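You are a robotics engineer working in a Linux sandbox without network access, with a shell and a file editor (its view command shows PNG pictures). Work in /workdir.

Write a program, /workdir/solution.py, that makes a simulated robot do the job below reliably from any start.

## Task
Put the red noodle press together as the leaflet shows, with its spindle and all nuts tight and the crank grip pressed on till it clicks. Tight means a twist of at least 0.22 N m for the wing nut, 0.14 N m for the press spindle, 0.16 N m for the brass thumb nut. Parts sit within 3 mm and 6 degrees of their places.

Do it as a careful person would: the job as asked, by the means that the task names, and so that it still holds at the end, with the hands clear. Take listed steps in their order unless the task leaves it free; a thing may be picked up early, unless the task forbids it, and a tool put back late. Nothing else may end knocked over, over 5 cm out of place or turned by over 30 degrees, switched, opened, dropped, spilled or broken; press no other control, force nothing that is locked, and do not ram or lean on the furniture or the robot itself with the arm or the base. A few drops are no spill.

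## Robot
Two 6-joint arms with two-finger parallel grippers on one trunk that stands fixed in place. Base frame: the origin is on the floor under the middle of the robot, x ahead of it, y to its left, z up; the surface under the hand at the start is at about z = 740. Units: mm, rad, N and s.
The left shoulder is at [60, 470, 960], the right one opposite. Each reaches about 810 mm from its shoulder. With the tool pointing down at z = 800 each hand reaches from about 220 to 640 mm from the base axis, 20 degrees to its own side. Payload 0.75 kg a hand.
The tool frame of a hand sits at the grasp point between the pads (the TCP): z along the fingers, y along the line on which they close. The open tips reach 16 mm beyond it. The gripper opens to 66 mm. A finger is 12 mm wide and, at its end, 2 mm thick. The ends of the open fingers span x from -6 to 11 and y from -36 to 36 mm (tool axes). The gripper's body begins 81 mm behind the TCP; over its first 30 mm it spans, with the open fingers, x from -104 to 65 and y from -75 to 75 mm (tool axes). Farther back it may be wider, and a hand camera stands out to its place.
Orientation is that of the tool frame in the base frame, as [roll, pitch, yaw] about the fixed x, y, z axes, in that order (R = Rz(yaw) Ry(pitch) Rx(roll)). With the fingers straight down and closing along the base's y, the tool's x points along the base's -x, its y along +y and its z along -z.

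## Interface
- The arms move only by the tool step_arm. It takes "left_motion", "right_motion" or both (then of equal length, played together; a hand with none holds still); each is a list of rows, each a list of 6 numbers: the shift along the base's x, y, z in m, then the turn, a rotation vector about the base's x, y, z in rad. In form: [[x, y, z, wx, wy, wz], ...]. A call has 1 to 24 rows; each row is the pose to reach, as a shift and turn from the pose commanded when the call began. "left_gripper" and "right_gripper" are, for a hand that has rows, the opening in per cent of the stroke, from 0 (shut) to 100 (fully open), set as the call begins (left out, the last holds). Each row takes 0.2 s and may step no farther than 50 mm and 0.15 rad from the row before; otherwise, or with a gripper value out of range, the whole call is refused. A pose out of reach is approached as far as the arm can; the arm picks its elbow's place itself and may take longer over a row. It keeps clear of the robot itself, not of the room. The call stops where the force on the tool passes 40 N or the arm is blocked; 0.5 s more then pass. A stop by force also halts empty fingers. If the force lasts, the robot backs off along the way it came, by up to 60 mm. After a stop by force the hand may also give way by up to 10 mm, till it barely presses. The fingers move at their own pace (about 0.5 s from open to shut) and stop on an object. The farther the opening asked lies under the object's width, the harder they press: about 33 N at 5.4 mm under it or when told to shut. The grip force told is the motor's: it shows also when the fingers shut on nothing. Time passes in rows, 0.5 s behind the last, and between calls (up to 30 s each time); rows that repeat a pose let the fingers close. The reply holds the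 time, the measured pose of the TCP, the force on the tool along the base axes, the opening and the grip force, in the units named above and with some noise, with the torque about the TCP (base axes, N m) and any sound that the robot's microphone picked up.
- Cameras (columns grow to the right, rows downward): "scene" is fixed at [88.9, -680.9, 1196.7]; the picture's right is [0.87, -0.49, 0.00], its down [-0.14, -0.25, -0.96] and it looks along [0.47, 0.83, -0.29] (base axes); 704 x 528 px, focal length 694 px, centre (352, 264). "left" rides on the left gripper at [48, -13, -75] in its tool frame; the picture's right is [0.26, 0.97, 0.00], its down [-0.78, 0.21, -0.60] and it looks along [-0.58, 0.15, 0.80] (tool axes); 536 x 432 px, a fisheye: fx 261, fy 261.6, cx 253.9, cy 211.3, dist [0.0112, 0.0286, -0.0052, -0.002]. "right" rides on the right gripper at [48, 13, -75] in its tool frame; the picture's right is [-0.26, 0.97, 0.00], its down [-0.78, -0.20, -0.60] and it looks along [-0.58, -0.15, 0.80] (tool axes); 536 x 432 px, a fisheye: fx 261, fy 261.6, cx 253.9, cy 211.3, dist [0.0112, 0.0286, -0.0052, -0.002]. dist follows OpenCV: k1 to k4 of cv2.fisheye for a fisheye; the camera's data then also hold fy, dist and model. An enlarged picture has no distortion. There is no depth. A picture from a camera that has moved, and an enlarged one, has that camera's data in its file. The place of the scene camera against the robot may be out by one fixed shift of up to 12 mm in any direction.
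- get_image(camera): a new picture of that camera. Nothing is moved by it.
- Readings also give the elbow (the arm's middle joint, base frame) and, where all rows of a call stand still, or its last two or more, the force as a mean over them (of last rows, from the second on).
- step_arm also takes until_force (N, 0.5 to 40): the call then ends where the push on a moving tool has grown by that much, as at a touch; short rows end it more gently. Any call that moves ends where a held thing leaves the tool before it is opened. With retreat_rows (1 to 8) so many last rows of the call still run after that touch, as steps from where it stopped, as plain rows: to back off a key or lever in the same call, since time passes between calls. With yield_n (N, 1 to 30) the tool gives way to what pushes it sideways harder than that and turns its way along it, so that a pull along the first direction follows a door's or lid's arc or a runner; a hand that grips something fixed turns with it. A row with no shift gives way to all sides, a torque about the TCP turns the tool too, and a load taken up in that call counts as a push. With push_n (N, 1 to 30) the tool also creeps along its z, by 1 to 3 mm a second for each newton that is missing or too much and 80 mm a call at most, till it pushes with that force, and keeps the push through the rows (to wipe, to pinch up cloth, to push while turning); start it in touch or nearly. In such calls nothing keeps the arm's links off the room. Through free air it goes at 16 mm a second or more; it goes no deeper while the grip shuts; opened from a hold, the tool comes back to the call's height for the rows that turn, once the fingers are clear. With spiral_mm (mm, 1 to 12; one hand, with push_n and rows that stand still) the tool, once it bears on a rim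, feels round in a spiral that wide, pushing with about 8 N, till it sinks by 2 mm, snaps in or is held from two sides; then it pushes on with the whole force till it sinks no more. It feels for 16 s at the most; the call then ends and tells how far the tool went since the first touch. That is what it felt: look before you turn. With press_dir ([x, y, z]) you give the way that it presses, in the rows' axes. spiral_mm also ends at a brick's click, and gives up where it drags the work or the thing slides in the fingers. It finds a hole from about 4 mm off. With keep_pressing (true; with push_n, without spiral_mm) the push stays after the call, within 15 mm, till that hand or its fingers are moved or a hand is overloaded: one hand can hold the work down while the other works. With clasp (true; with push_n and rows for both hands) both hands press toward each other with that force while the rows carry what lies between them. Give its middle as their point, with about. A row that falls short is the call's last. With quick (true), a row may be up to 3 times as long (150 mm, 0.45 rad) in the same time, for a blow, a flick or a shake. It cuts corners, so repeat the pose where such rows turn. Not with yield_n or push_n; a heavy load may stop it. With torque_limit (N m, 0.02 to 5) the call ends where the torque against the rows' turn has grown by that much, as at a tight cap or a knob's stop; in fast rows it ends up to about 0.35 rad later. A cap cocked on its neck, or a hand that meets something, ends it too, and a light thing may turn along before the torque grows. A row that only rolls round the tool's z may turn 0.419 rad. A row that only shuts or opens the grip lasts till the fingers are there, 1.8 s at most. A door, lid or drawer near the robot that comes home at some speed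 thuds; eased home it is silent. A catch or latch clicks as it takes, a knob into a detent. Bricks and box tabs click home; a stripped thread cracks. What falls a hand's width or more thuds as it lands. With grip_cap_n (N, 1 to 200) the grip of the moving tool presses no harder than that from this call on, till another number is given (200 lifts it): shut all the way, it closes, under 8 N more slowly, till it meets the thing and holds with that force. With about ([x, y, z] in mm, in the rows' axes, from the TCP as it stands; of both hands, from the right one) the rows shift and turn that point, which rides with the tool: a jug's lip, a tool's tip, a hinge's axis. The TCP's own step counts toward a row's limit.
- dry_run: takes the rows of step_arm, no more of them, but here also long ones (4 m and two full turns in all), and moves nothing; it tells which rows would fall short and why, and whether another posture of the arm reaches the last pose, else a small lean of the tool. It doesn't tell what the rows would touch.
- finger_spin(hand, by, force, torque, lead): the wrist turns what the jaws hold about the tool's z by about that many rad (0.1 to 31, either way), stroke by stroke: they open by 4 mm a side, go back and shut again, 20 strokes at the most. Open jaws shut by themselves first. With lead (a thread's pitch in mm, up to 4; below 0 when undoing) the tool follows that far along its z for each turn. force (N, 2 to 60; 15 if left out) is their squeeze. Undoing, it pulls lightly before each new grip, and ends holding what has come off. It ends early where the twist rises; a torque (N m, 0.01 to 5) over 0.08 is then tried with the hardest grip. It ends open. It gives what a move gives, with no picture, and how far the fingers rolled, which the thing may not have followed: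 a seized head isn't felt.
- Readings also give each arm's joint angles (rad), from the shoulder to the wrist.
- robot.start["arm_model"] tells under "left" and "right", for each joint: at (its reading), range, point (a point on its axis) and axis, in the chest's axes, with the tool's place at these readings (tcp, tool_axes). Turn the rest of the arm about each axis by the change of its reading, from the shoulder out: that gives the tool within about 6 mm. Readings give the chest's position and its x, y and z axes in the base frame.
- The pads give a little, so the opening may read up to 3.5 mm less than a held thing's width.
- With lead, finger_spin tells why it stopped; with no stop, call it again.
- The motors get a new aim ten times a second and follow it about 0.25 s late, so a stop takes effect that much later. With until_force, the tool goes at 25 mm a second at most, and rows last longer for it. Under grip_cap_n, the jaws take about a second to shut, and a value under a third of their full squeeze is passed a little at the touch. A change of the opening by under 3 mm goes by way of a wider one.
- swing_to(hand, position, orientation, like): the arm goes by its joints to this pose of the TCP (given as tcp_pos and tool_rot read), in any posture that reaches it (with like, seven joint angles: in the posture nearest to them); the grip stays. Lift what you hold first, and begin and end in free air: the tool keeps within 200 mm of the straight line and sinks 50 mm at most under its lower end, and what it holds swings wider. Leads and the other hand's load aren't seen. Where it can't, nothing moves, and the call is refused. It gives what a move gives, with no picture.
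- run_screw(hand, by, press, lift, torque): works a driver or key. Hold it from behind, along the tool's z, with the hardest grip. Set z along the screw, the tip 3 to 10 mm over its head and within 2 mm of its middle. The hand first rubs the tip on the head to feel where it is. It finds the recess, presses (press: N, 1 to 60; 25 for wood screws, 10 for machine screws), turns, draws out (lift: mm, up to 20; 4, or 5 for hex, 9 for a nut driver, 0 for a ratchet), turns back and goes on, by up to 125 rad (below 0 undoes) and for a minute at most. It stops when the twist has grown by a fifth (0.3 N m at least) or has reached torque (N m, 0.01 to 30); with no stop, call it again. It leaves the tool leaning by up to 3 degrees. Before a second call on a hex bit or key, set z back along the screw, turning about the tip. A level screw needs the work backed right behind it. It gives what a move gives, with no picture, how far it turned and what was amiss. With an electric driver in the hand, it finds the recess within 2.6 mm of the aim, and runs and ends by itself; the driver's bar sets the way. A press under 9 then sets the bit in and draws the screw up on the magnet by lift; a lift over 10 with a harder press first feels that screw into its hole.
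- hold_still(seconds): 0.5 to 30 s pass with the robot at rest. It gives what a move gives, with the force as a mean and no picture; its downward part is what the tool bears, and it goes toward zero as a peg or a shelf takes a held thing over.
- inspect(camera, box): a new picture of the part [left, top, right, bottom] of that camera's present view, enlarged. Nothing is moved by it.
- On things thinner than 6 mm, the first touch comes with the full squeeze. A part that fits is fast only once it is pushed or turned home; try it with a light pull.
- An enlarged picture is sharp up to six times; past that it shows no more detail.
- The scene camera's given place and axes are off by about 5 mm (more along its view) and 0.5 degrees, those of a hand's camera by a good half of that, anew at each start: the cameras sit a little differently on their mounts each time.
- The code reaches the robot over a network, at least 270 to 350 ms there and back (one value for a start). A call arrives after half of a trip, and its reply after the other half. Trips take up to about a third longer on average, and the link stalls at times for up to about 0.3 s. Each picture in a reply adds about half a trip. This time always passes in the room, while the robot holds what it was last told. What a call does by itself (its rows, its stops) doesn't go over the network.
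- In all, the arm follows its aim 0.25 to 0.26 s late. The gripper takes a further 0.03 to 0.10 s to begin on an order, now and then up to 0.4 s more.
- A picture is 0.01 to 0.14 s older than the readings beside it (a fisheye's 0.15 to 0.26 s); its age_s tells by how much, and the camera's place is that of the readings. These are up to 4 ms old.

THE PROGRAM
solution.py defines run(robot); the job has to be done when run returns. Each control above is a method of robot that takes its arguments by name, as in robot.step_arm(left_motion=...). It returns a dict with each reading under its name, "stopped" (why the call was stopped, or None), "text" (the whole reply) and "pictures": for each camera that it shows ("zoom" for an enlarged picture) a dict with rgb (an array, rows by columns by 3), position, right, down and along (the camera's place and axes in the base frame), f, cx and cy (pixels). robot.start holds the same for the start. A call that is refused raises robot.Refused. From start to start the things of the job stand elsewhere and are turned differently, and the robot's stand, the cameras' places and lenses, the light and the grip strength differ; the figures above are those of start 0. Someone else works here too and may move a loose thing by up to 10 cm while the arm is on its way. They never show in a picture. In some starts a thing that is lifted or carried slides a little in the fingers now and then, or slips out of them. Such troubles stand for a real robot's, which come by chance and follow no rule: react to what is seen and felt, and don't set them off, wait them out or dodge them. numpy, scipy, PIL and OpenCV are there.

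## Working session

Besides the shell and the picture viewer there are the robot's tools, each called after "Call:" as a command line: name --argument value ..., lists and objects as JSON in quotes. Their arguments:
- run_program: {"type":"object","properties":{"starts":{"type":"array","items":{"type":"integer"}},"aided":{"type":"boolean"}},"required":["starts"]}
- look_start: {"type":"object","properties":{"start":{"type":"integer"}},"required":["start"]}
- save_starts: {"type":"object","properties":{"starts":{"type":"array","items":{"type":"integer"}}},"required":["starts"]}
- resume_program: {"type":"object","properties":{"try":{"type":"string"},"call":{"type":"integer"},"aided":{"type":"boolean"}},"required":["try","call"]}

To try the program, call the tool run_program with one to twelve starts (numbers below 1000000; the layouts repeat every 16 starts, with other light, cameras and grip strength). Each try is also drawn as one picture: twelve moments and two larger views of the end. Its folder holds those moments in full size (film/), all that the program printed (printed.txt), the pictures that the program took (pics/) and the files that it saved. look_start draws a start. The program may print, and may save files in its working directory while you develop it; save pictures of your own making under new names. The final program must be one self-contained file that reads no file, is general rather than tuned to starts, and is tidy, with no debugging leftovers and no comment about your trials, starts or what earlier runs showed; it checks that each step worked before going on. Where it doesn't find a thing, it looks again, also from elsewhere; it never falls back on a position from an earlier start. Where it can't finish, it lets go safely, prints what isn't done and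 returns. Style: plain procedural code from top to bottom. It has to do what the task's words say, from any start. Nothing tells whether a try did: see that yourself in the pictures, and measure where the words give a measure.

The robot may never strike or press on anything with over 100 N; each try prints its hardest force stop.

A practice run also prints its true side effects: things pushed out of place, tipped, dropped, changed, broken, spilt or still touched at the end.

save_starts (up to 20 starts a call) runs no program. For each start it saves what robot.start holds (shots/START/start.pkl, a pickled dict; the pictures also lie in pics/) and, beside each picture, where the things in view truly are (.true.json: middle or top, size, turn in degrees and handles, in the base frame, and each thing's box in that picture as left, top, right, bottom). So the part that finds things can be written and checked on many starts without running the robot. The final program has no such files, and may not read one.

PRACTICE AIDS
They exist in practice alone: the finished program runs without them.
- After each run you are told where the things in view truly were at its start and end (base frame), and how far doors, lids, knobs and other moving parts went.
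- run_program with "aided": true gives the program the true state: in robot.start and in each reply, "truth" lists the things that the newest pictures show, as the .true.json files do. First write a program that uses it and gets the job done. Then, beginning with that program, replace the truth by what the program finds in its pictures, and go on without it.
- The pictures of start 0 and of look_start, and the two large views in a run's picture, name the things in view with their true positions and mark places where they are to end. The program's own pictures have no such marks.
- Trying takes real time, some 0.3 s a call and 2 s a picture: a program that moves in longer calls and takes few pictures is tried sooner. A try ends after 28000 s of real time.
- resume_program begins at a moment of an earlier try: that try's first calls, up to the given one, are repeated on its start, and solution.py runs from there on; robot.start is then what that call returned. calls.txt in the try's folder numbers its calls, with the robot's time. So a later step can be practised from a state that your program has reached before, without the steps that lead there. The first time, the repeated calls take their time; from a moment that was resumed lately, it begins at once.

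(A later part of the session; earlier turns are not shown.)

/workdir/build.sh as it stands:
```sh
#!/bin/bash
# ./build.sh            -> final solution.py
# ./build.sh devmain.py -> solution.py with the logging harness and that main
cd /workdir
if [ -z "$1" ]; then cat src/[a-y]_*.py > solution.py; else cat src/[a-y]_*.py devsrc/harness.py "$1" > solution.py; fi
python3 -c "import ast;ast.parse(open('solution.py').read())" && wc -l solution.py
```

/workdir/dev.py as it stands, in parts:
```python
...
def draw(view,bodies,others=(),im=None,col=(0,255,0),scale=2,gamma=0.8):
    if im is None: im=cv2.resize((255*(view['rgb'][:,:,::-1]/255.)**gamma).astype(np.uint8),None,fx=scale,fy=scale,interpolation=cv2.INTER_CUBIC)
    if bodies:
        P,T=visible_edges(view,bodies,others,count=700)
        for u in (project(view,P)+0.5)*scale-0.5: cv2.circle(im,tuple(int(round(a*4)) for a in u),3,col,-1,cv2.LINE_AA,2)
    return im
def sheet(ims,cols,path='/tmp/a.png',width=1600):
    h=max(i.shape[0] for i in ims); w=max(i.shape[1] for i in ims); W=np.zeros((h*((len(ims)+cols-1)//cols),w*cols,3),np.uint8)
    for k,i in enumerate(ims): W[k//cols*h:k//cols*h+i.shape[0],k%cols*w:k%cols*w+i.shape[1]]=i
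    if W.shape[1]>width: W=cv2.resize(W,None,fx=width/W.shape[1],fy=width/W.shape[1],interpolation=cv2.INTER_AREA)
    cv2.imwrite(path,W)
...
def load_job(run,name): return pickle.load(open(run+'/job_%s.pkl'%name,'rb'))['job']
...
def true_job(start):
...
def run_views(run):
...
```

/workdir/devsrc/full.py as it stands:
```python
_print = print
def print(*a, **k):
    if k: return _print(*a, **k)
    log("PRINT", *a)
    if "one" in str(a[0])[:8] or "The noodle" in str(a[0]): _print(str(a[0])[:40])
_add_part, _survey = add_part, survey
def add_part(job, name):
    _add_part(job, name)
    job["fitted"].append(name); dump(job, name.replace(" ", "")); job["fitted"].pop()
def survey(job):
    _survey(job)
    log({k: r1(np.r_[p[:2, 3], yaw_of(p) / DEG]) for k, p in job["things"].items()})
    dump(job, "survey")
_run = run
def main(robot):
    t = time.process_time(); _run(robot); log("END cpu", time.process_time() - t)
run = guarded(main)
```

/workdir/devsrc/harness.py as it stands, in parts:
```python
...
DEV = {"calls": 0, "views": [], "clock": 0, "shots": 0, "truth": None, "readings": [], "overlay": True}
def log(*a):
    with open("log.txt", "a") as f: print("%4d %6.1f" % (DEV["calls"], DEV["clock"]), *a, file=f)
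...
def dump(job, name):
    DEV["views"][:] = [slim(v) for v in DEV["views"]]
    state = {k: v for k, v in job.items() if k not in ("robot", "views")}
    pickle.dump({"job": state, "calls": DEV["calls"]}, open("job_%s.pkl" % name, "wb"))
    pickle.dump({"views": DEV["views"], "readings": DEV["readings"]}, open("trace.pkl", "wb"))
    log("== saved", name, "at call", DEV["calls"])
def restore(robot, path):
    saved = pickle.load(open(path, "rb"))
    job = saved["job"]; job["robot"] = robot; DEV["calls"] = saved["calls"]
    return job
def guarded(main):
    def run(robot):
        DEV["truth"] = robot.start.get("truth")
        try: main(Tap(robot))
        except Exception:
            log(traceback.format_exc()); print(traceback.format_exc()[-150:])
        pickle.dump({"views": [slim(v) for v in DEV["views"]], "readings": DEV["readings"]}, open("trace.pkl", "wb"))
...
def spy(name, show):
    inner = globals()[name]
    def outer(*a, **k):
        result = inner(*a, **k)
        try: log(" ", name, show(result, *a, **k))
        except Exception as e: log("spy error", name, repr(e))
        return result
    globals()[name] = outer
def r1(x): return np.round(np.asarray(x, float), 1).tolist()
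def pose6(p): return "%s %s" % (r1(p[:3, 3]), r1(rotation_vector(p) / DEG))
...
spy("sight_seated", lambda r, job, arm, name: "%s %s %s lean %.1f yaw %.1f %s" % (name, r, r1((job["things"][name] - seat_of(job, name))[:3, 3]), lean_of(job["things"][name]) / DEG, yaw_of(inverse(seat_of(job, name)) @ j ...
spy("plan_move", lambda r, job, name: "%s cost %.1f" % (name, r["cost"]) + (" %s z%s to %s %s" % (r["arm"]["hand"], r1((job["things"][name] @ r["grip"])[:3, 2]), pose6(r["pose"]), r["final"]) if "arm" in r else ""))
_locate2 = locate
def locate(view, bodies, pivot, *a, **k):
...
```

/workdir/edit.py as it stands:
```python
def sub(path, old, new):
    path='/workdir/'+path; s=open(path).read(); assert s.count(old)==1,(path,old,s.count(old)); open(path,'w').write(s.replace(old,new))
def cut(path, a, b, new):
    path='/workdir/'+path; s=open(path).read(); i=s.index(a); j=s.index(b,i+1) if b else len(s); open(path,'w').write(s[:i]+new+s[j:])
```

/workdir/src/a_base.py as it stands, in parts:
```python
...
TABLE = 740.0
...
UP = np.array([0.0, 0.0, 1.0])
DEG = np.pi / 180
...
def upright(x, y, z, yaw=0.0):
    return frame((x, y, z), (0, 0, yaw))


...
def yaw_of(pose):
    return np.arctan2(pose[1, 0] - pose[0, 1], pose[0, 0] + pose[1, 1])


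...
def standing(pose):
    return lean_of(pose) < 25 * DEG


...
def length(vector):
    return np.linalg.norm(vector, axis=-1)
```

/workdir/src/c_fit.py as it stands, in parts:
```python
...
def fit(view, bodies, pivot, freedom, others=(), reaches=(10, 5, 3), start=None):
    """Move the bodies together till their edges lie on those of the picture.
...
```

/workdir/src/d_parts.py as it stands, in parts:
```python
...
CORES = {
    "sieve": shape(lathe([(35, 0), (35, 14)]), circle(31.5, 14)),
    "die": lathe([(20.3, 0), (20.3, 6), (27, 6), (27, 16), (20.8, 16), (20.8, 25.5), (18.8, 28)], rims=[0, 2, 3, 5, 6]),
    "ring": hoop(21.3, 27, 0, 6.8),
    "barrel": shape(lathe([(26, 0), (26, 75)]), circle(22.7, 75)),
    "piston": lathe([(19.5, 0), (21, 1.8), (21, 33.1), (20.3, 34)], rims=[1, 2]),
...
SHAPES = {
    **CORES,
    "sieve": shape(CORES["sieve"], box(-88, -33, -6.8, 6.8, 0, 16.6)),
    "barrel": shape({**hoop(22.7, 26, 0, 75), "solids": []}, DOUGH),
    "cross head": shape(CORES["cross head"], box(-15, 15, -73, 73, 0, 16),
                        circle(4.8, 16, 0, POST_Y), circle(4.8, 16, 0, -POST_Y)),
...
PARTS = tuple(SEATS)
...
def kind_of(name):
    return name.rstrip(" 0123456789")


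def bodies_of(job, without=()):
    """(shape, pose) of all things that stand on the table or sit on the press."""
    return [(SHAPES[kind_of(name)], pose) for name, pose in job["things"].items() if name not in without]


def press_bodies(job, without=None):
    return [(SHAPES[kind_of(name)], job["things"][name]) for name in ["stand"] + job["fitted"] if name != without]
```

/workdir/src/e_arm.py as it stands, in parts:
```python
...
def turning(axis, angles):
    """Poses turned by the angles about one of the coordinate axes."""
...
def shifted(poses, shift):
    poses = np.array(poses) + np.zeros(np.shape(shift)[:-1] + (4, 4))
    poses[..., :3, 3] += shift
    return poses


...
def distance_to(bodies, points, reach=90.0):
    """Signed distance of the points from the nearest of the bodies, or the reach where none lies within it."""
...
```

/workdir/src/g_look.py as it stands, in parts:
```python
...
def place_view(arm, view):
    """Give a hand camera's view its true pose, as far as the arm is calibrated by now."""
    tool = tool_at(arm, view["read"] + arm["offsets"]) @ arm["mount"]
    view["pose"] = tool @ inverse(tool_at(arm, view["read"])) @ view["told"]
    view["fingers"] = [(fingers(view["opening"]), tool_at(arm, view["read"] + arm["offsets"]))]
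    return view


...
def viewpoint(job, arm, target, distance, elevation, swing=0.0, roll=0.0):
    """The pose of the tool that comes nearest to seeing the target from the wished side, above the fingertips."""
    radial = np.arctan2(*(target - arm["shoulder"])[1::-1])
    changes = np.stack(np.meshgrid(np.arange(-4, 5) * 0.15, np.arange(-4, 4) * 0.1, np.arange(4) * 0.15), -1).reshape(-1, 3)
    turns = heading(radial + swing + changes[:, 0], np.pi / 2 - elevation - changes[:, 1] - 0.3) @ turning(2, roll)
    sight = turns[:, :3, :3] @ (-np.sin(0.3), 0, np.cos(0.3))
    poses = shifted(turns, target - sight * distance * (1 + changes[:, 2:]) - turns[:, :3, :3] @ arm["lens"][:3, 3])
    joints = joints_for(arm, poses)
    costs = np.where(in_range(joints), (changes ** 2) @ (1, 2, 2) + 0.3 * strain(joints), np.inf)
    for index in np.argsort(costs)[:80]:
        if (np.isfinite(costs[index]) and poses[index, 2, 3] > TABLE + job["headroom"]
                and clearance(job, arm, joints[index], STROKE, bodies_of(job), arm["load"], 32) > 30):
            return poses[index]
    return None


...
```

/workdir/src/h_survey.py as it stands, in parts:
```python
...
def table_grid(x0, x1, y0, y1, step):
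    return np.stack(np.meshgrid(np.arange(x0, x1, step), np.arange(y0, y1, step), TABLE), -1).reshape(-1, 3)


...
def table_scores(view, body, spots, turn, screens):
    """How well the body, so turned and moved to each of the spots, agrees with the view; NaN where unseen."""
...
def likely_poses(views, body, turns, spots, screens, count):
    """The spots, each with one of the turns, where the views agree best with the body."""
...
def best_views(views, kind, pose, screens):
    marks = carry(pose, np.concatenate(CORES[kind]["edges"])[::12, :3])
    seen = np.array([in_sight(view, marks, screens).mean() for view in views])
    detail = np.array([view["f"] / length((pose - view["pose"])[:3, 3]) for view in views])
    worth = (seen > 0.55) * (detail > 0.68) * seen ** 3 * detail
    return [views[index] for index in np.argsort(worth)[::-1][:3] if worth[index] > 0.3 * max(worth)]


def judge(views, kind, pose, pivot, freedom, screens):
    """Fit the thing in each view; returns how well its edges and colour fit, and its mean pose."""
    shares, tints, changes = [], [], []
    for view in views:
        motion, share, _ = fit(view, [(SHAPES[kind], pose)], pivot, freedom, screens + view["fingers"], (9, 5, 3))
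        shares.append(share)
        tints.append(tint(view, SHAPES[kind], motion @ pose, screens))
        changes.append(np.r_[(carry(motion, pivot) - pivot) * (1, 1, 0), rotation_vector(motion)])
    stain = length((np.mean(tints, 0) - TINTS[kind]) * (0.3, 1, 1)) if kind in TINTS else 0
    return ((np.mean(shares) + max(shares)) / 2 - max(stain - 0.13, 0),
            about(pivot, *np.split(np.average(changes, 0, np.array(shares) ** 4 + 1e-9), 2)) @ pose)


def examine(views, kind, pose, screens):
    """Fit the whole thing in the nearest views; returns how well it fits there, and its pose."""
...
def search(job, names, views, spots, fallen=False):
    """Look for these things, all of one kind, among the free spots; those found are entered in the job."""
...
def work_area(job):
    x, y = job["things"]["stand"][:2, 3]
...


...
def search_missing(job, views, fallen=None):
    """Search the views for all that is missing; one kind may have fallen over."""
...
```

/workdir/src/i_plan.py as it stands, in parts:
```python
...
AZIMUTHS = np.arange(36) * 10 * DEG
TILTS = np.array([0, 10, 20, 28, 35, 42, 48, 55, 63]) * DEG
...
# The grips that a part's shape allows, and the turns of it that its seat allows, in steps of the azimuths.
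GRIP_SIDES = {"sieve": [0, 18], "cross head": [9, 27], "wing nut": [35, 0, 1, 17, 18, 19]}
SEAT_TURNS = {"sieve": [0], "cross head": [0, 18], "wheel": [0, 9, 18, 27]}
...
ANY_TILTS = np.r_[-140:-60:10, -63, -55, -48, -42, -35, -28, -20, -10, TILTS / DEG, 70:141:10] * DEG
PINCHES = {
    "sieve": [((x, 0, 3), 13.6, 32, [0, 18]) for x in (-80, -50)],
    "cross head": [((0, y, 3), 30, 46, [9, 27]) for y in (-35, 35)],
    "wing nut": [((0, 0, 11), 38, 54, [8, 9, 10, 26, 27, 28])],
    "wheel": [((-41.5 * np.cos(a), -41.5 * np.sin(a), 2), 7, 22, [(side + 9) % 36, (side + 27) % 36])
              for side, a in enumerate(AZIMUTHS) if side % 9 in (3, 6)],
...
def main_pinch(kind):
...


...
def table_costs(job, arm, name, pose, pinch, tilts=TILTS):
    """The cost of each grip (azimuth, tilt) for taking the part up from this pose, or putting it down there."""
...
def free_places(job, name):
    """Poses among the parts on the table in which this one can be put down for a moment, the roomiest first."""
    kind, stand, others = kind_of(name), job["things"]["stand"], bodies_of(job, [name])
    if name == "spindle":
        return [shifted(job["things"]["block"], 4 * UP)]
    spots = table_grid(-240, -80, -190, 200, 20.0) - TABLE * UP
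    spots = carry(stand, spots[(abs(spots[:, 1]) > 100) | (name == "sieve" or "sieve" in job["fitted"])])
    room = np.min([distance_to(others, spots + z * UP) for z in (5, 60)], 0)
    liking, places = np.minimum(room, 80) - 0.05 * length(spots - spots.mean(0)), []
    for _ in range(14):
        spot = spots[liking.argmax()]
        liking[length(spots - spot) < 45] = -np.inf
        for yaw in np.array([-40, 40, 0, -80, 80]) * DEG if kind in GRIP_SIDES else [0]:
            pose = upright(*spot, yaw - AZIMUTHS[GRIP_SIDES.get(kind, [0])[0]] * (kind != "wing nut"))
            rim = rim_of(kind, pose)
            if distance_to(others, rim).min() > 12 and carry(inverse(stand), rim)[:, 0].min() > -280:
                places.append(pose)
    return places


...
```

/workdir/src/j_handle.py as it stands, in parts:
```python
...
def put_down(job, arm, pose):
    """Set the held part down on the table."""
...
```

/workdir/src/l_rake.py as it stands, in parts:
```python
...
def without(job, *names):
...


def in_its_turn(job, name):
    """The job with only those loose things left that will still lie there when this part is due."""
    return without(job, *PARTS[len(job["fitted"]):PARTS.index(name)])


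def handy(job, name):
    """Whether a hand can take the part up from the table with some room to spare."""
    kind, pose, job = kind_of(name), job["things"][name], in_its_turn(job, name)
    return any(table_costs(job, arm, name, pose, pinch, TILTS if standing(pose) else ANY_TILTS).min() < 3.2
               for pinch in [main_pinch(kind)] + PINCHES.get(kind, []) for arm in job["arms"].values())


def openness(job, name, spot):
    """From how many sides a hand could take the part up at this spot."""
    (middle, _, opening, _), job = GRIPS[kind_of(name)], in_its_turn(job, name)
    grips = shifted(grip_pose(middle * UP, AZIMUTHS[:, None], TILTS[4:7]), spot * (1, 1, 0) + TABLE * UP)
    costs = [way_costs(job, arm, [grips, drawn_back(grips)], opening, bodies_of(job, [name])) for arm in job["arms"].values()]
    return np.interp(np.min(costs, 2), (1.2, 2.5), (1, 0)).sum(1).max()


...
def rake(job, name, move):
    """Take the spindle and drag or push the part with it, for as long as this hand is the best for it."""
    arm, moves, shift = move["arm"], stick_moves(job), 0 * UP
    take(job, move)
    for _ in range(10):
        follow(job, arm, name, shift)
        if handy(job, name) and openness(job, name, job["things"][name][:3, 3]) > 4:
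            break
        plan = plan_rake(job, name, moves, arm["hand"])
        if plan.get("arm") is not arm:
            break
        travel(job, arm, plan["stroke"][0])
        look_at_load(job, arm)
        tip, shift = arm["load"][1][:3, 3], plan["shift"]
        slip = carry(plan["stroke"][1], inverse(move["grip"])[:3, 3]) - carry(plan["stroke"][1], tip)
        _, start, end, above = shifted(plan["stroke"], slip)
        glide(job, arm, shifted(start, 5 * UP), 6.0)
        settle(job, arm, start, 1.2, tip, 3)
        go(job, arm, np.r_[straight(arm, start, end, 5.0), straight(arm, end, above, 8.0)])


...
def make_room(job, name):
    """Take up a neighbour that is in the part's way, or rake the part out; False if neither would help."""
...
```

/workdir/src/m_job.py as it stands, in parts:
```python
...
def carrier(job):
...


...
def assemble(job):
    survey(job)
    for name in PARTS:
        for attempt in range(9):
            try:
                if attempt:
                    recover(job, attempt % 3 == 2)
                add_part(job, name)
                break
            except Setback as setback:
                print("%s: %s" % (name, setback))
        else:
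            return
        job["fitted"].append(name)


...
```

```bash
cd /workdir && python3 - <<'E'
from edit import *
cut('src/l_rake.py','def in_its_turn(','def openness(','''def in_its_turn(job, name):
    """The job with just those loose things on the table that will be there when this part is due."""
    things = {"spindle": shifted(job["things"]["block"], 4 * UP), **job["things"]}
    return without({**job, "things": things}, *PARTS[len(job["fitted"]):PARTS.index(name)])


def taking_cost(job, name):
    kind, pose, job = kind_of(name), job["things"][name], in_its_turn(job, name)
    return min(table_costs(job, arm, name, pose, pinch, TILTS if standing(pose) else ANY_TILTS).min()
               for pinch in [main_pinch(kind)] + PINCHES.get(kind, []) for arm in job["arms"].values())


def handy(job, name):
    """Whether a hand can take the part up from the table with some room to spare."""
    return taking_cost(job, name) < 3.2


''')
sub('src/l_rake.py','''        if handy(job, name) and openness(job, name, job["things"][name][:3, 3]) > 4:
''','''        if taking_cost(job, name) < (3.2 if openness(job, name, job["things"][name][:3, 3]) > 4 else 1.1):
''')
sub('src/i_plan.py','"wing nut": [35, 0, 1, 17, 18, 19]}','"wing nut": [34, 35, 0, 1, 2, 16, 17, 18, 19, 20]}')
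sub('src/i_plan.py','''yaw - AZIMUTHS[GRIP_SIDES.get(kind, [0])[0]] * (kind != "wing nut"))''','''yaw - np.pi / 2 * (kind == "cross head"))''')
E
cat > /tmp/t4.py <<'E'
exec(open('/workdir/dev.py').read())
import os
for run in sys.argv[1:]:
    s=int(run.split('start')[1]); t=time.time()
    job=load_job(run,'survey'); job['fitted']=[]; job['things']={'stand':job['things']['stand']}
    V=run_views(run) if False else None
    tr=pickle.load(open(run+'/trace.pkl','rb')); n=pickle.load(open(run+'/job_survey.pkl','rb'))['calls']
    files=[f for f in sorted(glob.glob(run+'/pics/*.png'),key=lambda f:int(f.split('/')[-1].split('_')[0])) if '/000_' not in f and 'scene' not in f]
    vs=[v for v in tr['views'] if v['call']>0 and 'hand' in v]; views=[]
    for v,f in zip(vs,files):
        if v['call']<=n and length(v['pose'][:3,3])>300:
            v=dict(v); v['rgb']=cv2.imread(f)[:,:,::-1].copy(); v['tone']=cv2.GaussianBlur(v['rgb'].astype(np.float32)+25,(0,0),0.9); views.append(place_view(job['arms'][v['hand']],v))
    search_missing(job,views); search(job,["tub %d"%k for k in range(6)],views,work_area(job))
    T=true_job(s)['things']; off=(T['stand']-job['things']['stand'])[:3,3]; out=[]
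    for k,p in T.items():
        if k.startswith('tub'): continue
        c=[q for m,q in job['things'].items() if kind_of(m)==kind_of(k)]
        d=min([length((q[:3,3]+off-p[:3,3])[:2]) for q in c],default=999)
        if d>4: out.append('%s %.0f'%(k,d))
    print(s,len(views),'views',out,'tubs',[tuple((p-job['things']['stand'])[:2,3].round()) for k,p in job['things'].items() if 'tub' in k].__len__(),'%.0fs'%(time.time()-t),flush=True)
E
(python3 /tmp/t4.py runs/022_start33 runs/022_start36 runs/022_start38 > /tmp/d1.txt 2>&1 & python3 /tmp/t4.py runs/022_start43 runs/022_start46 runs/022_start47 > /tmp/d2.txt 2>&1; wait); cat /tmp/d1.txt /tmp/d2.txt
```

```text
33 12 views ['block 4', 'ring 4', 'cross head 5', 'spindle 4'] tubs 5 35s
36 12 views [] tubs 4 34s
38 12 views [] tubs 4 32s
43 12 views [] tubs 4 35s
46 12 views ['wing nut 1 4'] tubs 5 31s
47 12 views [] tubs 3 33s
```

```bash
cd /workdir && grep -h "== saved" runs/022_start43/log.txt runs/022_start38/log.txt; python3 - <<'E'
from edit import *
s=open('/workdir/devsrc/harness.py').read()
s=s.replace('''    job = saved["job"]; job["robot"] = robot; DEV["calls"] = saved["calls"]
''','''    job = saved["job"]; job["robot"] = robot; DEV["calls"] = saved["calls"]
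    job.setdefault("chance", np.random.default_rng(0)); job.setdefault("cleared", [])
''')
s=s.replace('''spy("plan_move", lambda r, job, name: "%s cost %.1f" % (name, r["cost"]) + (" %s z%s to %s %s" % (r["arm"]["hand"], r1((job["things"][name] @ r["grip"])[:3, 2]), pose6(r["pose"]), r["final"]) if "arm" in r else ""))
''','''_take = take
def take(job, r):
    log("TAKE %s cost %.1f %s z%s at %s to %s %s" % (r["name"], r["cost"], r["arm"]["hand"], r1((job["things"][r["name"]] @ r["grip"])[:3, 2]), pose6(job["things"][r["name"]]), pose6(r["pose"]), r["final"]))
    return _take(job, r)
spy("follow", lambda r, job, arm, name, shift: "%s shift %s now %s cost %.1f" % (name, r1(shift), pose6(job["things"][name]), taking_cost(job, name)))
spy("find_again", lambda r, job, name: "%s %s" % (name, pose6(job["things"][name]) if name in job["things"] else None))
''')
s+='''_add_part = add_part
def add_part(job, name):
    _add_part(job, name)
    job["fitted"].append(name); dump(job, name.replace(" ", "")); job["fitted"].pop()
def go_on(robot, job):
    g = globals(); g["start_job"] = lambda robot: job; g["survey"] = lambda job: None
    _run(robot)
_run = run
'''
open('/workdir/devsrc/harness.py','w').write(s)
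open('/workdir/devsrc/full.py','w').write('''_survey = survey
def survey(job):
    _survey(job)
    log({k: r1(np.r_[p[:2, 3], yaw_of(p) / DEG]) for k, p in job["things"].items()})
    dump(job, "survey")
def main(robot):
    t = time.process_time(); _run(robot); log("END cpu", time.process_time() - t)
run = guarded(main)
''')
open('/workdir/devsrc/res.py','w').write('''def main(robot):
    if robot.start["clock"] > 600:
        go_on(robot, restore(robot, "/workdir/runs/022_start43/job_spindle.pkl"))
    else:
        job = restore(robot, "/workdir/runs/022_start43/job_survey.pkl")
        try:
            for k in range(2):
                if not handy(job, "thumb nut") and make_room(job, "thumb nut"):
                    put_down(job, carrier(job), job["move"]["pose"])
        except Setback as e: log("SETBACK", e)
        dump(job, "raked")
run = guarded(main)
''')
sub('src/m_job.py','''    for name in PARTS:
        for attempt''','''    for name in PARTS[len(job["fitted"]):]:
        for attempt''')
E
./build.sh devsrc/res.py
```

```text
  28   55.6 == saved survey at call 28
  54  129.8 == saved sieve at call 54
  79  180.3 == saved die at call 79
 108  235.4 == saved ring at call 108
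 130  274.4 == saved barrel at call 130
 154  317.3 == saved piston at call 154
 176  360.0 == saved crosshead at call 176
 309  626.0 == saved wingnut1 at call 309
 549 1130.5 == saved wingnut2 at call 549
 616 1303.0 == saved spindle at call 616
  28   56.5 == saved survey at call 28
  53  129.4 == saved sieve at call 53
  74  163.0 == saved die at call 74
  95  209.0 == saved ring at call 95
 123  264.1 == saved barrel at call 123
 148  311.2 == saved piston at call 148
2198 solution.py
```

Call:
resume_program --try "022_start43" --call 28 --aided true

```text
start 43: the program ran to its end; ended at 139 s after 33 calls; force stops 0; side effects: sp spindle is still touched; picture: runs/023_start43/film.png
truly, at the start (base frame, mm): blue catch sieve middle [324.0, -4.0, 748.0], turned -173.0 degrees; brass noodle die middle [284.0, 147.0, 754.0], turned -98.0 degrees; orange sealing ring middle [376.0, 175.0, 743.0], turned -63.0 degrees; steel dough barrel middle [612.0, 273.0, 777.0], turned 130.0 degrees; white piston middle [628.0, 143.0, 757.0], turned 167.0 degrees; red cross head middle [344.0, 292.0, 750.0], turned 3.0 degrees; black hand wheel middle [548.0, -103.0, 755.0], turned -62.0 degrees; wing nut middle [286.0, -140.0, 751.0], turned -116.0 degrees; wing nut middle [380.0, 101.0, 751.0], turned -149.0 degrees; press spindle middle [451.0, -118.0, 811.0], turned -90.0 degrees; brass thumb nut middle [620.0, 5.0, 750.0], turned 140.0 degrees; wooden crank grip middle [415.0, 29.0, 758.0], turned 177.0 degrees; green cracker tub middle [331.0, -227.0, 774.0], turned -101.0 degrees; blue cracker tub middle [426.0, -227.0, 774.0], turned -83.0 degrees; red cracker tub middle [331.0, -315.0, 774.0], turned -110.0 degrees; yellow cracker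 tub middle [426.0, -315.0, 774.0], turned -92.0 degrees
truly, at the end (base frame, mm): blue catch sieve middle [324.0, -4.0, 748.0], turned -173.0 degrees; brass noodle die middle [284.0, 147.0, 754.0], turned -98.0 degrees; orange sealing ring middle [376.0, 175.0, 743.0], turned -63.0 degrees; steel dough barrel middle [612.0, 273.0, 777.0], turned 130.0 degrees; white piston middle [628.0, 143.0, 757.0], turned 167.0 degrees; red cross head middle [344.0, 292.0, 750.0], turned 3.0 degrees; black hand wheel middle [548.0, -103.0, 755.0], turned -62.0 degrees; wing nut middle [286.0, -140.0, 751.0], turned -116.0 degrees; wing nut middle [380.0, 101.0, 751.0], turned -149.0 degrees; press spindle middle [546.0, -133.0, 873.0], turned -25.0 degrees; brass thumb nut middle [637.0, -45.0, 750.0], turned -160.0 degrees; wooden crank grip middle [415.0, 29.0, 758.0], turned 177.0 degrees; purple cracker tub middle [521.0, -227.0, 774.0], turned -65.0 degrees; blue cracker tub middle [426.0, -227.0, 774.0], turned -83.0 degrees; pink cracker tub middle [521.0, -315.0, 774.0], turned -74.0 degrees; yellow cracker tub middle [426.0, -315.0, 774.0], turned -92.0 degrees
truly, parts that move: brown carton left bottom flap turns from 90 (shut) to 0 (open) degrees: 0 at the start, 0 to 0 on the way, 0 at the end; brown carton front bottom flap turns from 90 (shut) to 0 (open) degrees: 0 at the start, 0 to 0 on the way, 0 at the end; brown carton left wall turns from 90 (shut) to 0 (open) degrees: 2 at the start, 2 to 2 on the way, 2 at the end
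```

Call:
resume_program --try "022_start43" --call 616 --aided true

```text
start 43: the program ran to its end; ended at 1927 s after 204 calls; force stops 0; side effects: none; picture: runs/024_start43/film.png
truly, at the start (base frame, mm): blue catch sieve middle [324.0, -4.0, 748.0], turned -173.0 degrees; brass noodle die middle [284.0, 147.0, 754.0], turned -98.0 degrees; orange sealing ring middle [376.0, 175.0, 743.0], turned -63.0 degrees; steel dough barrel middle [612.0, 273.0, 777.0], turned 130.0 degrees; white piston middle [628.0, 143.0, 757.0], turned 167.0 degrees; red cross head middle [344.0, 292.0, 750.0], turned 3.0 degrees; black hand wheel middle [548.0, -103.0, 755.0], turned -62.0 degrees; wing nut middle [286.0, -140.0, 751.0], turned -116.0 degrees; wing nut middle [380.0, 101.0, 751.0], turned -149.0 degrees; press spindle middle [451.0, -118.0, 811.0], turned -90.0 degrees; brass thumb nut middle [620.0, 5.0, 750.0], turned 140.0 degrees; wooden crank grip middle [415.0, 29.0, 758.0], turned 177.0 degrees; green cracker tub middle [331.0, -227.0, 774.0], turned -101.0 degrees; blue cracker tub middle [426.0, -227.0, 774.0], turned -83.0 degrees; red cracker tub middle [331.0, -315.0, 774.0], turned -110.0 degrees; yellow cracker tub middle [426.0, -315.0, 774.0], turned -92.0 degrees
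truly, at the end (base frame, mm): blue catch sieve middle [483.0, 78.0, 756.0], turned -90.0 degrees; brass noodle die middle [511.0, 76.0, 820.0], turned 62.0 degrees; orange sealing ring middle [512.0, 76.0, 825.0], turned -133.0 degrees; steel dough barrel middle [511.0, 76.0, 866.0], turned 100.0 degrees; white piston middle [510.0, 77.0, 901.0], turned -153.0 degrees; red cross head middle [510.0, 77.0, 950.0], turned 90.0 degrees; black hand wheel middle [510.0, 77.0, 1033.0], turned 37.0 degrees; wing nut middle [511.0, 135.0, 967.0], turned -47.0 degrees; wing nut middle [511.0, 19.0, 967.0], turned 141.0 degrees; press spindle middle [510.0, 77.0, 987.0], turned -51.0 degrees; brass thumb nut middle [620.0, 5.0, 750.0], turned 140.0 degrees; wooden crank grip middle [415.0, 29.0, 758.0], turned 177.0 degrees; brown carton left bottom flap middle [324.0, -460.0, 748.0], turned to 0.0 degrees (shut 90.0, open 0.0); brown carton front bottom flap middle [320.0, -495.0, 742.0], turned to 0.0 degrees (shut 90.0, open 0.0); red cracker tub middle [331.0, -315.0, 774.0], turned -110.0 degrees; brown carton left wall middle [406.0, -460.0, 748.0], turned to 2.0 degrees (shut 90.0, open 0.0)
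truly, parts that move: brown carton left wall turns from 90 (shut) to 0 (open) degrees: 2 at the start, 2 to 2 on the way, 2 at the end; brown carton left bottom flap turns from 90 (shut) to 0 (open) degrees: 0 at the start, 0 to 0 on the way, 0 at the end; brown carton front bottom flap turns from 90 (shut) to 0 (open) degrees: 0 at the start, 0 to 0 on the way, 0 at the end
thumb nut: no grip can bring the thumb nut to its seat
thumb nut: no grip can bring the thumb nut to its seat
thumb nut: no grip can bring the thumb nut to its seat
thumb nut: no grip can bring the thumb nut to its seat
thumb nut: no grip can bring the thumb nut to its seat
thumb nut: no grip can bring the thumb nut to its seat
thumb nut: no grip can bring the thumb nut to its seat
thumb nut: no grip can bring the thumb nut to its seat
thumb nut: no grip can bring the thumb nut to its seat
Not done: thumb nut, crank grip
```

```bash
cd /workdir; cut -c1-190 runs/023_start43/log.txt | tail -32; echo; grep -v "fit in" runs/024_start43/log.txt | cut -c1-170 | head -32; ls runs/023_start43/fits
```

```text
  28    0.0 TAKE spindle cost 6.2 right z[0.7, -0.6, -0.5] at [455.3, -116.3, 744.0] [0.0, 0.0, 90.3] to [455.3, -116.3, 744.0] [0.0, 0.0, 90.3] False
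  30   67.6     fit in sight_part 0.61 [1.6, -0.8, -1.0] [0.1, 0.2, 3.4] sd [0.4, 0.4, 0.1]
  34   74.0   settle miss 0.83/0.9 F[-3.5, -6.2, 1.8]
  35   75.3   set_grip 0 -> 27.0
  39   88.0   follow thumb nut shift [0.0, 0.0, 0.0] now [625.1, 7.2, 740.0] [0.0, 0.0, 3.6] cost inf
  41   94.1     fit in sight_load 0.62 [-0.3, -0.3, -1.1] [-0.1, -0.3, -0.6] sd [0.1, 0.4, 0.1]
  45  100.0   settle miss 1.81/1.2 F[0.9, 1.3, 0.5]
  48  108.2   follow thumb nut shift [3.0, -34.4, 0.0] now [634.8, -19.3, 740.0] [0.0, 0.0, 13.0] cost inf
  50  115.2     fit in sight_load 0.65 [0.1, -0.5, 0.1] [-0.4, 0.1, 0.4] sd [0.1, 0.4, 0.1]
  54  121.5   settle miss 2.50/1.2 F[0.6, 0.2, 1.7]
  61  138.7 SETBACK the thumb nut isn't seen where it was raked
  61  138.7 == saved raked at call 61

 616    0.0 TAKE wheel cost 8.3 right z[0.3, 0.2, -0.9] at [554.2, -101.3, 740.0] [0.0, 0.0, -61.4] to [335.3, 67.0, 740.0] [0.0, 0.0, -40.0] False
 625 1328.1   settle miss 0.75/0.9 F[7.5, 5.1, -3.2]
 626 1329.3   set_grip 0 -> 24.7
 632 1341.5   settle miss 1.09/1.0 F[0.1, 0.9, 0.5]
 633 1343.0   lower 5.0>-1.5 behind 2.1 side [0.0, -0.1] F[-3.1, -5.1, 4.0]
 634 1345.0   set_grip 35 -> 34.6
 635 1347.5 TAKE wheel cost 2.6 left z[-0.3, -0.5, -0.8] at [335.3, 66.9, 740.0] [0.0, 0.0, -40.3] to [514.8, 78.8, 1017.9] [0.0, 0.0, 29.1] True
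 644 1368.6   settle miss 0.97/0.9 F[0.5, -0.1, -3.3]
 645 1369.9   set_grip 0 -> 24.7
 655 1388.3   settle miss 0.94/0.6 F[7.1, -5.2, -0.3]
 656 1390.2   lower 38.5>26.5 behind -1.7 side [-0.4, 0.8] F[9.0, -7.9, 2.0]
 657 1392.1   lower 26.5>12.5 behind 6.5 side [-0.1, 0.0] F[7.6, -5.8, 3.2]
 658 1397.4   feel_round r1.2 behind 6.3 side [-0.1, -0.2] F[7.5, -7.2, 4.7]
 659 1402.7   feel_round r1.2 behind 7.0 side [-0.3, -0.2] F[2.5, -1.9, -0.2]
 660 1408.2   feel_round r1.2 behind 1.1 side [-0.0, -0.1] F[4.7, -4.8, 0.9]
 661 1410.3   lower 12.5>-4.0 behind 4.2 side [-0.1, 0.0] F[7.3, -7.1, 3.1]
 662 1411.9   set_grip 35 -> 34.6
 665 1414.4   sight_seated wheel True [-0.3, 0.1, 0.2] lean 0.1 yaw 98.6 [(1018.0, 37.0, 0)]
 665 1414.4 == saved wheel at call 665
 684 1450.4   find_again thumb nut [625.1, 7.5, 740.0] [0.0, 0.0, 7.3]
 703 1511.5   find_again thumb nut [625.5, 7.3, 740.0] [0.0, 0.0, 7.0]
 722 1576.7   find_again thumb nut [625.1, 6.6, 740.0] [0.0, 0.0, 38.6]
 741 1638.3   find_again thumb nut [625.5, 7.3, 740.0] [0.0, 0.0, 0.9]
 760 1703.3   find_again thumb nut [624.8, 7.5, 740.0] [0.0, 0.0, 7.1]
 779 1764.7   find_again thumb nut [625.6, 7.2, 740.0] [0.0, 0.0, 7.2]
 798 1829.5   find_again thumb nut [624.9, 7.5, 740.0] [0.0, 0.0, 7.2]
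 817 1890.6   find_again thumb nut [625.6, 7.4, 740.0] [0.0, 0.0, 0.7]
0030_001.jpg
0041_002.jpg
0050_003.jpg
```

```bash
cd /workdir
cat > /tmp/t1.py <<'E'
exec(open('/workdir/dev.py').read())
V=run_views('runs/023_start43'); job=load_job('runs/023_start43','raked'); print(list(V))
P=upright(642,-43,TABLE); ims=[]
for c in list(V)[1:]:
    v=V[c]; ims.append(draw(v,[(SHAPES['thumb nut'],P)],scale=1))
    if c>55: print(c,v['pose'][:3,3],v['f'],len(best_views([v],'thumb nut',P,press_bodies(job))),examine([v],'thumb nut',P,press_bodies(job))[0])
sheet(ims,4)
E
python3 /tmp/t1.py
```

```text
[30, 39, 41, 48, 50, 57, 59, 61]
57 [ 538.11 -201.43  902.81] 646.0 1 0.6303509717958029
59 [ 576.24 -257.14  924.49] 610.4 1 0.6951525005195087
61 [ 499.73 -155.13  953.11] 597.9 1 0.585937978799156
```

View /tmp/a.png

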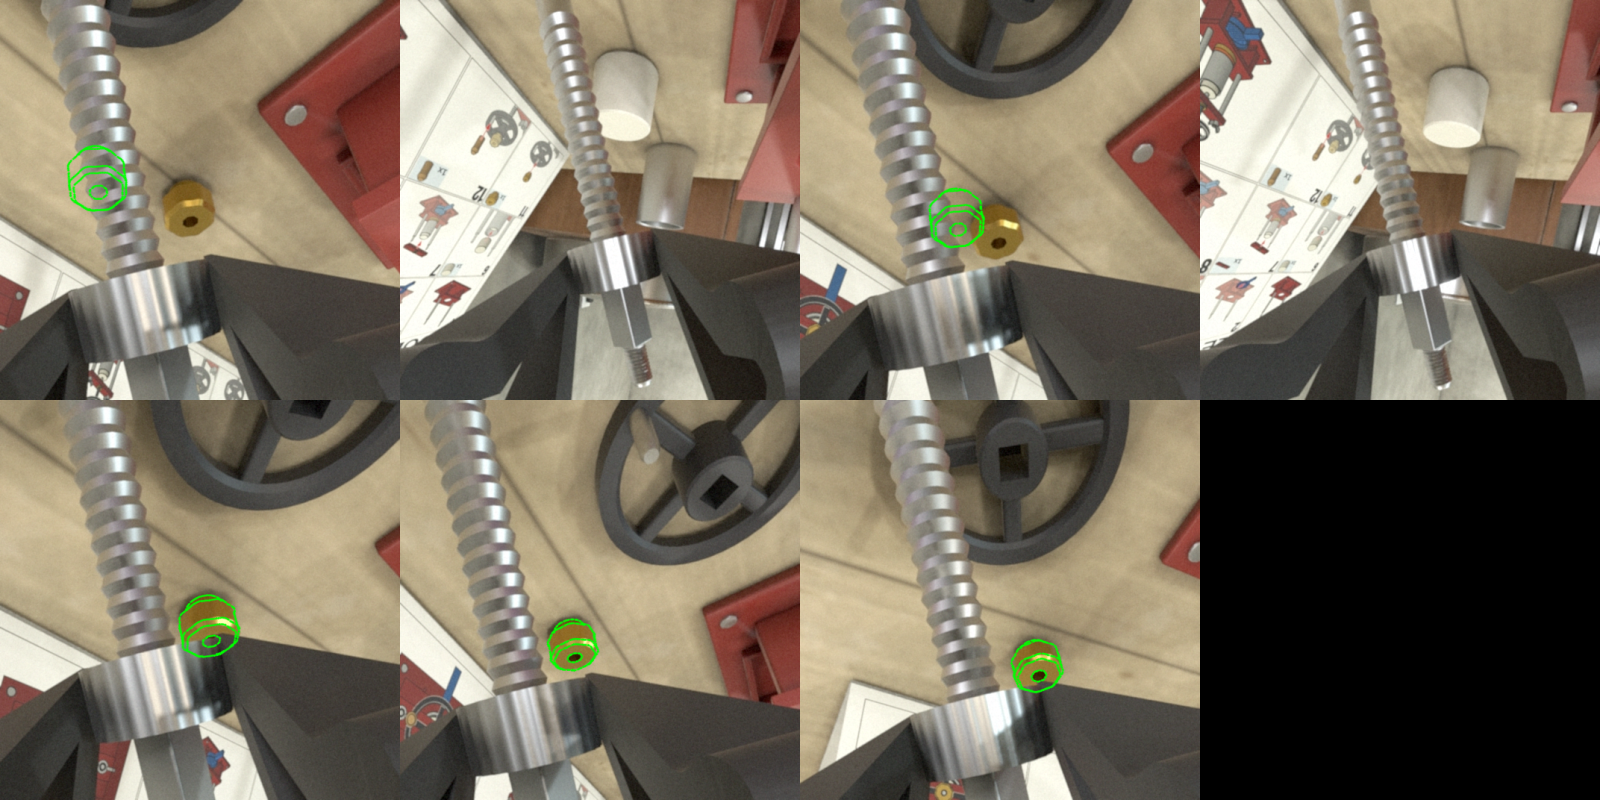

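```bash
cd /workdir && cat > /tmp/t1.py <<'E'
exec(open('/workdir/dev.py').read())
V=run_views('runs/023_start43'); job=load_job('runs/023_start43','raked'); print(job['things'].keys())
spots=table_grid(640-70,640+70,-50-70,-50+70,4.0); scr=press_bodies(job)
for cs in ([57],[57,59],[57,59,61]):
    views=[V[c] for c in cs]
    P=likely_poses(views,CORES['thumb nut'],turning(2,np.array([0.])),spots,scr,7)
    print([(p[:2,3].round().tolist(),round(float(examine(views,'thumb nut',p,scr)[0]),2)) for p in P])
for c in (57,59,61):
    s=table_scores(V[c],CORES['thumb nut'],spots,np.eye(4),scr); m=length(spots[:,:2]-(642,-43))<7; print(c,s[m].round(2),np.nanmax(s))
print(distance_to(bodies_of(job),np.array([[642,-43,744.]])))
E
python3 /tmp/t1.py
```

```text
dict_keys(['stand', 'sieve', 'wheel', 'cross head', 'ring', 'die', 'piston', 'barrel', 'block', 'crank grip', 'wing nut 1', 'wing nut 2', 'tub 0', 'tub 1', 'tub 2', 'tub 3'])
[([630.0, -64.0], -0.05)]
[([638.0, -48.0], 0.34), ([706.0, -56.0], -0.09)]
[([638.0, -48.0], 0.35), ([706.0, -56.0], -0.09)]
57 [ 0.34  0.25  0.07  0.24  0.18  0.   -0.04  0.13  0.04] 0.3603860139846802
59 [0.52 0.5  0.42 0.48 0.64 0.4  0.26 0.58 0.33] 0.6382907032966614
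61 [0.47 0.27 0.01 0.5  0.5  0.1  0.13 0.32 0.16] 0.5047224760055542
[60.42]
```

```bash
cd /workdir && python3 - <<'E'
from edit import *
sub('src/h_survey.py','''        motion, share, _ = fit(view, [(SHAPES[kind], pose)], pivot, freedom, screens + view["fingers"], (9, 5, 3))
''','''        widest = int(7 * view["f"] / length(pivot - view["pose"][:3, 3]))
        reaches = (widest, 9, 5, 3) if widest > 12 else (9, 5, 3)
        motion, share, _ = fit(view, [(SHAPES[kind], pose)], pivot, freedom, screens + view["fingers"], reaches)
''')
sub('src/g_look.py','''    sight = turns[:, :3, :3] @ (-np.sin(0.3), 0, np.cos(0.3))
''','''    sight = turns[:, :3, :3] @ ((-0.2, 0.22 * np.sign(arm["lens"][1, 3]), 0.95) if arm["load"] else (-0.3, 0, 0.95))
''')
sub('devsrc/harness.py','''    log("PRINT", *a)
''','''    log("PRINT", *a)
    DEV.setdefault("said", []).append(str(a[0]).split(":")[0])
    if DEV["said"].count(DEV["said"][-1]) >= DEV.get("patience", 5) or DEV["clock"] > 2900 and "oodle" not in str(a[0]): raise RuntimeError("gave up: " + str(a[0])[:60])
''')
sub('devsrc/harness.py','print(traceback.format_exc()[-150:])','_print(traceback.format_exc()[-110:])')
E
python3 /tmp/t1.py | head -4; ./build.sh devsrc/full.py
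```

```text
dict_keys(['stand', 'sieve', 'wheel', 'cross head', 'ring', 'die', 'piston', 'barrel', 'block', 'crank grip', 'wing nut 1', 'wing nut 2', 'tub 0', 'tub 1', 'tub 2', 'tub 3'])
[([630.0, -64.0], -0.05)]
[([638.0, -48.0], 0.58), ([706.0, -56.0], -0.09)]
[([638.0, -48.0], 0.55), ([706.0, -56.0], -0.09)]
2196 solution.py
Traceback (most recent call last):
  File "<stdin>", line 10, in <module>
  File "/workdir/edit.py", line 2, in sub
    path='/workdir/'+path; s=open(path).read(); assert s.count(old)==1,(path,old,s.count(old)); open(path,'w').write(s.replace(old,new))
                                                       ^^^^^^^^^^^^^^^
AssertionError: ('/workdir/devsrc/harness.py', '    log("PRINT", *a)\n', 0)
```

```bash
cd /workdir && grep -n "PRINT" -B3 -A3 devsrc/*.py | head -30; tail -12 devsrc/harness.py
```

```text
    return [(t["foot_top_z"][0], t["yaw"], t["tilt"]) for t in DEV["truth"] if word in t["name"] and t["centre"][2] > 850]
spy("turn", lambda r, job, arm, kind, start, axis, angle, *a: "%.0f F%s Mz%.2f w%.1f dz%.1f %s" % (angle / DEG, r1(arm["force"]), arm["moment"][2], arm["opening"], (tool_now(arm) - r)[2, 3], truth_now(job, kind) if DEV.get("turns") and angle > 0.2 else ""))
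spy("sight_on_thread", lambda r, job, arm, name, pose: "%s yaw %.0f" % (r1((r - seat_of(job, name))[:3, 3]), yaw_of(r) / DEG))
spy("stroke_ranges", lambda r, *a: {k: r1(np.array(v) / DEG) for k, v in r.items()})
_add_part = add_part
def add_part(job, name):
    _add_part(job, name)
    job["fitted"].append(name); dump(job, name.replace(" ", "")); job["fitted"].pop()
def go_on(robot, job):
    g = globals(); g["start_job"] = lambda robot: job; g["survey"] = lambda job: None
    _run(robot)
_run = run
```

```bash
cd /workdir && cat >> devsrc/harness.py <<'E'
_print = print
def print(*a, **k):
    if k: return _print(*a, **k)
    log("PRINT", *a)
    if "Not done" in str(a[0])[:8] or "The noodle" in str(a[0]): return _print(str(a[0])[:40])
    DEV.setdefault("said", []).append(str(a[0]).split(":")[0])
    if DEV["said"].count(DEV["said"][-1]) >= DEV.get("patience", 5) or DEV["clock"] > 2900: raise RuntimeError("gave up: " + str(a[0])[:60])
E
sed -i 's/print(traceback.format_exc()\[-150:\])/_print(traceback.format_exc()[-100:])/' devsrc/harness.py
cat > summ.sh <<'E'
#!/bin/bash
# ./summ.sh 025  -> one block per start: setbacks, stops, last saved part
for d in /workdir/runs/$1_*; do echo "## $(basename $d) last: $(grep '== saved' $d/log.txt | tail -1 | awk '{print $5,$8,$2}') $(grep END $d/log.txt | cut -c1-26)"; grep -E "PRINT|STOPPED|Error" $d/log.txt | sed 's/stopped in row//; s/; the commanded.*//' | cut -c1-${2:-130} | head -${3:-9}; done
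E
chmod +x summ.sh; ./build.sh devsrc/full.py
```

```text
2203 solution.py
```

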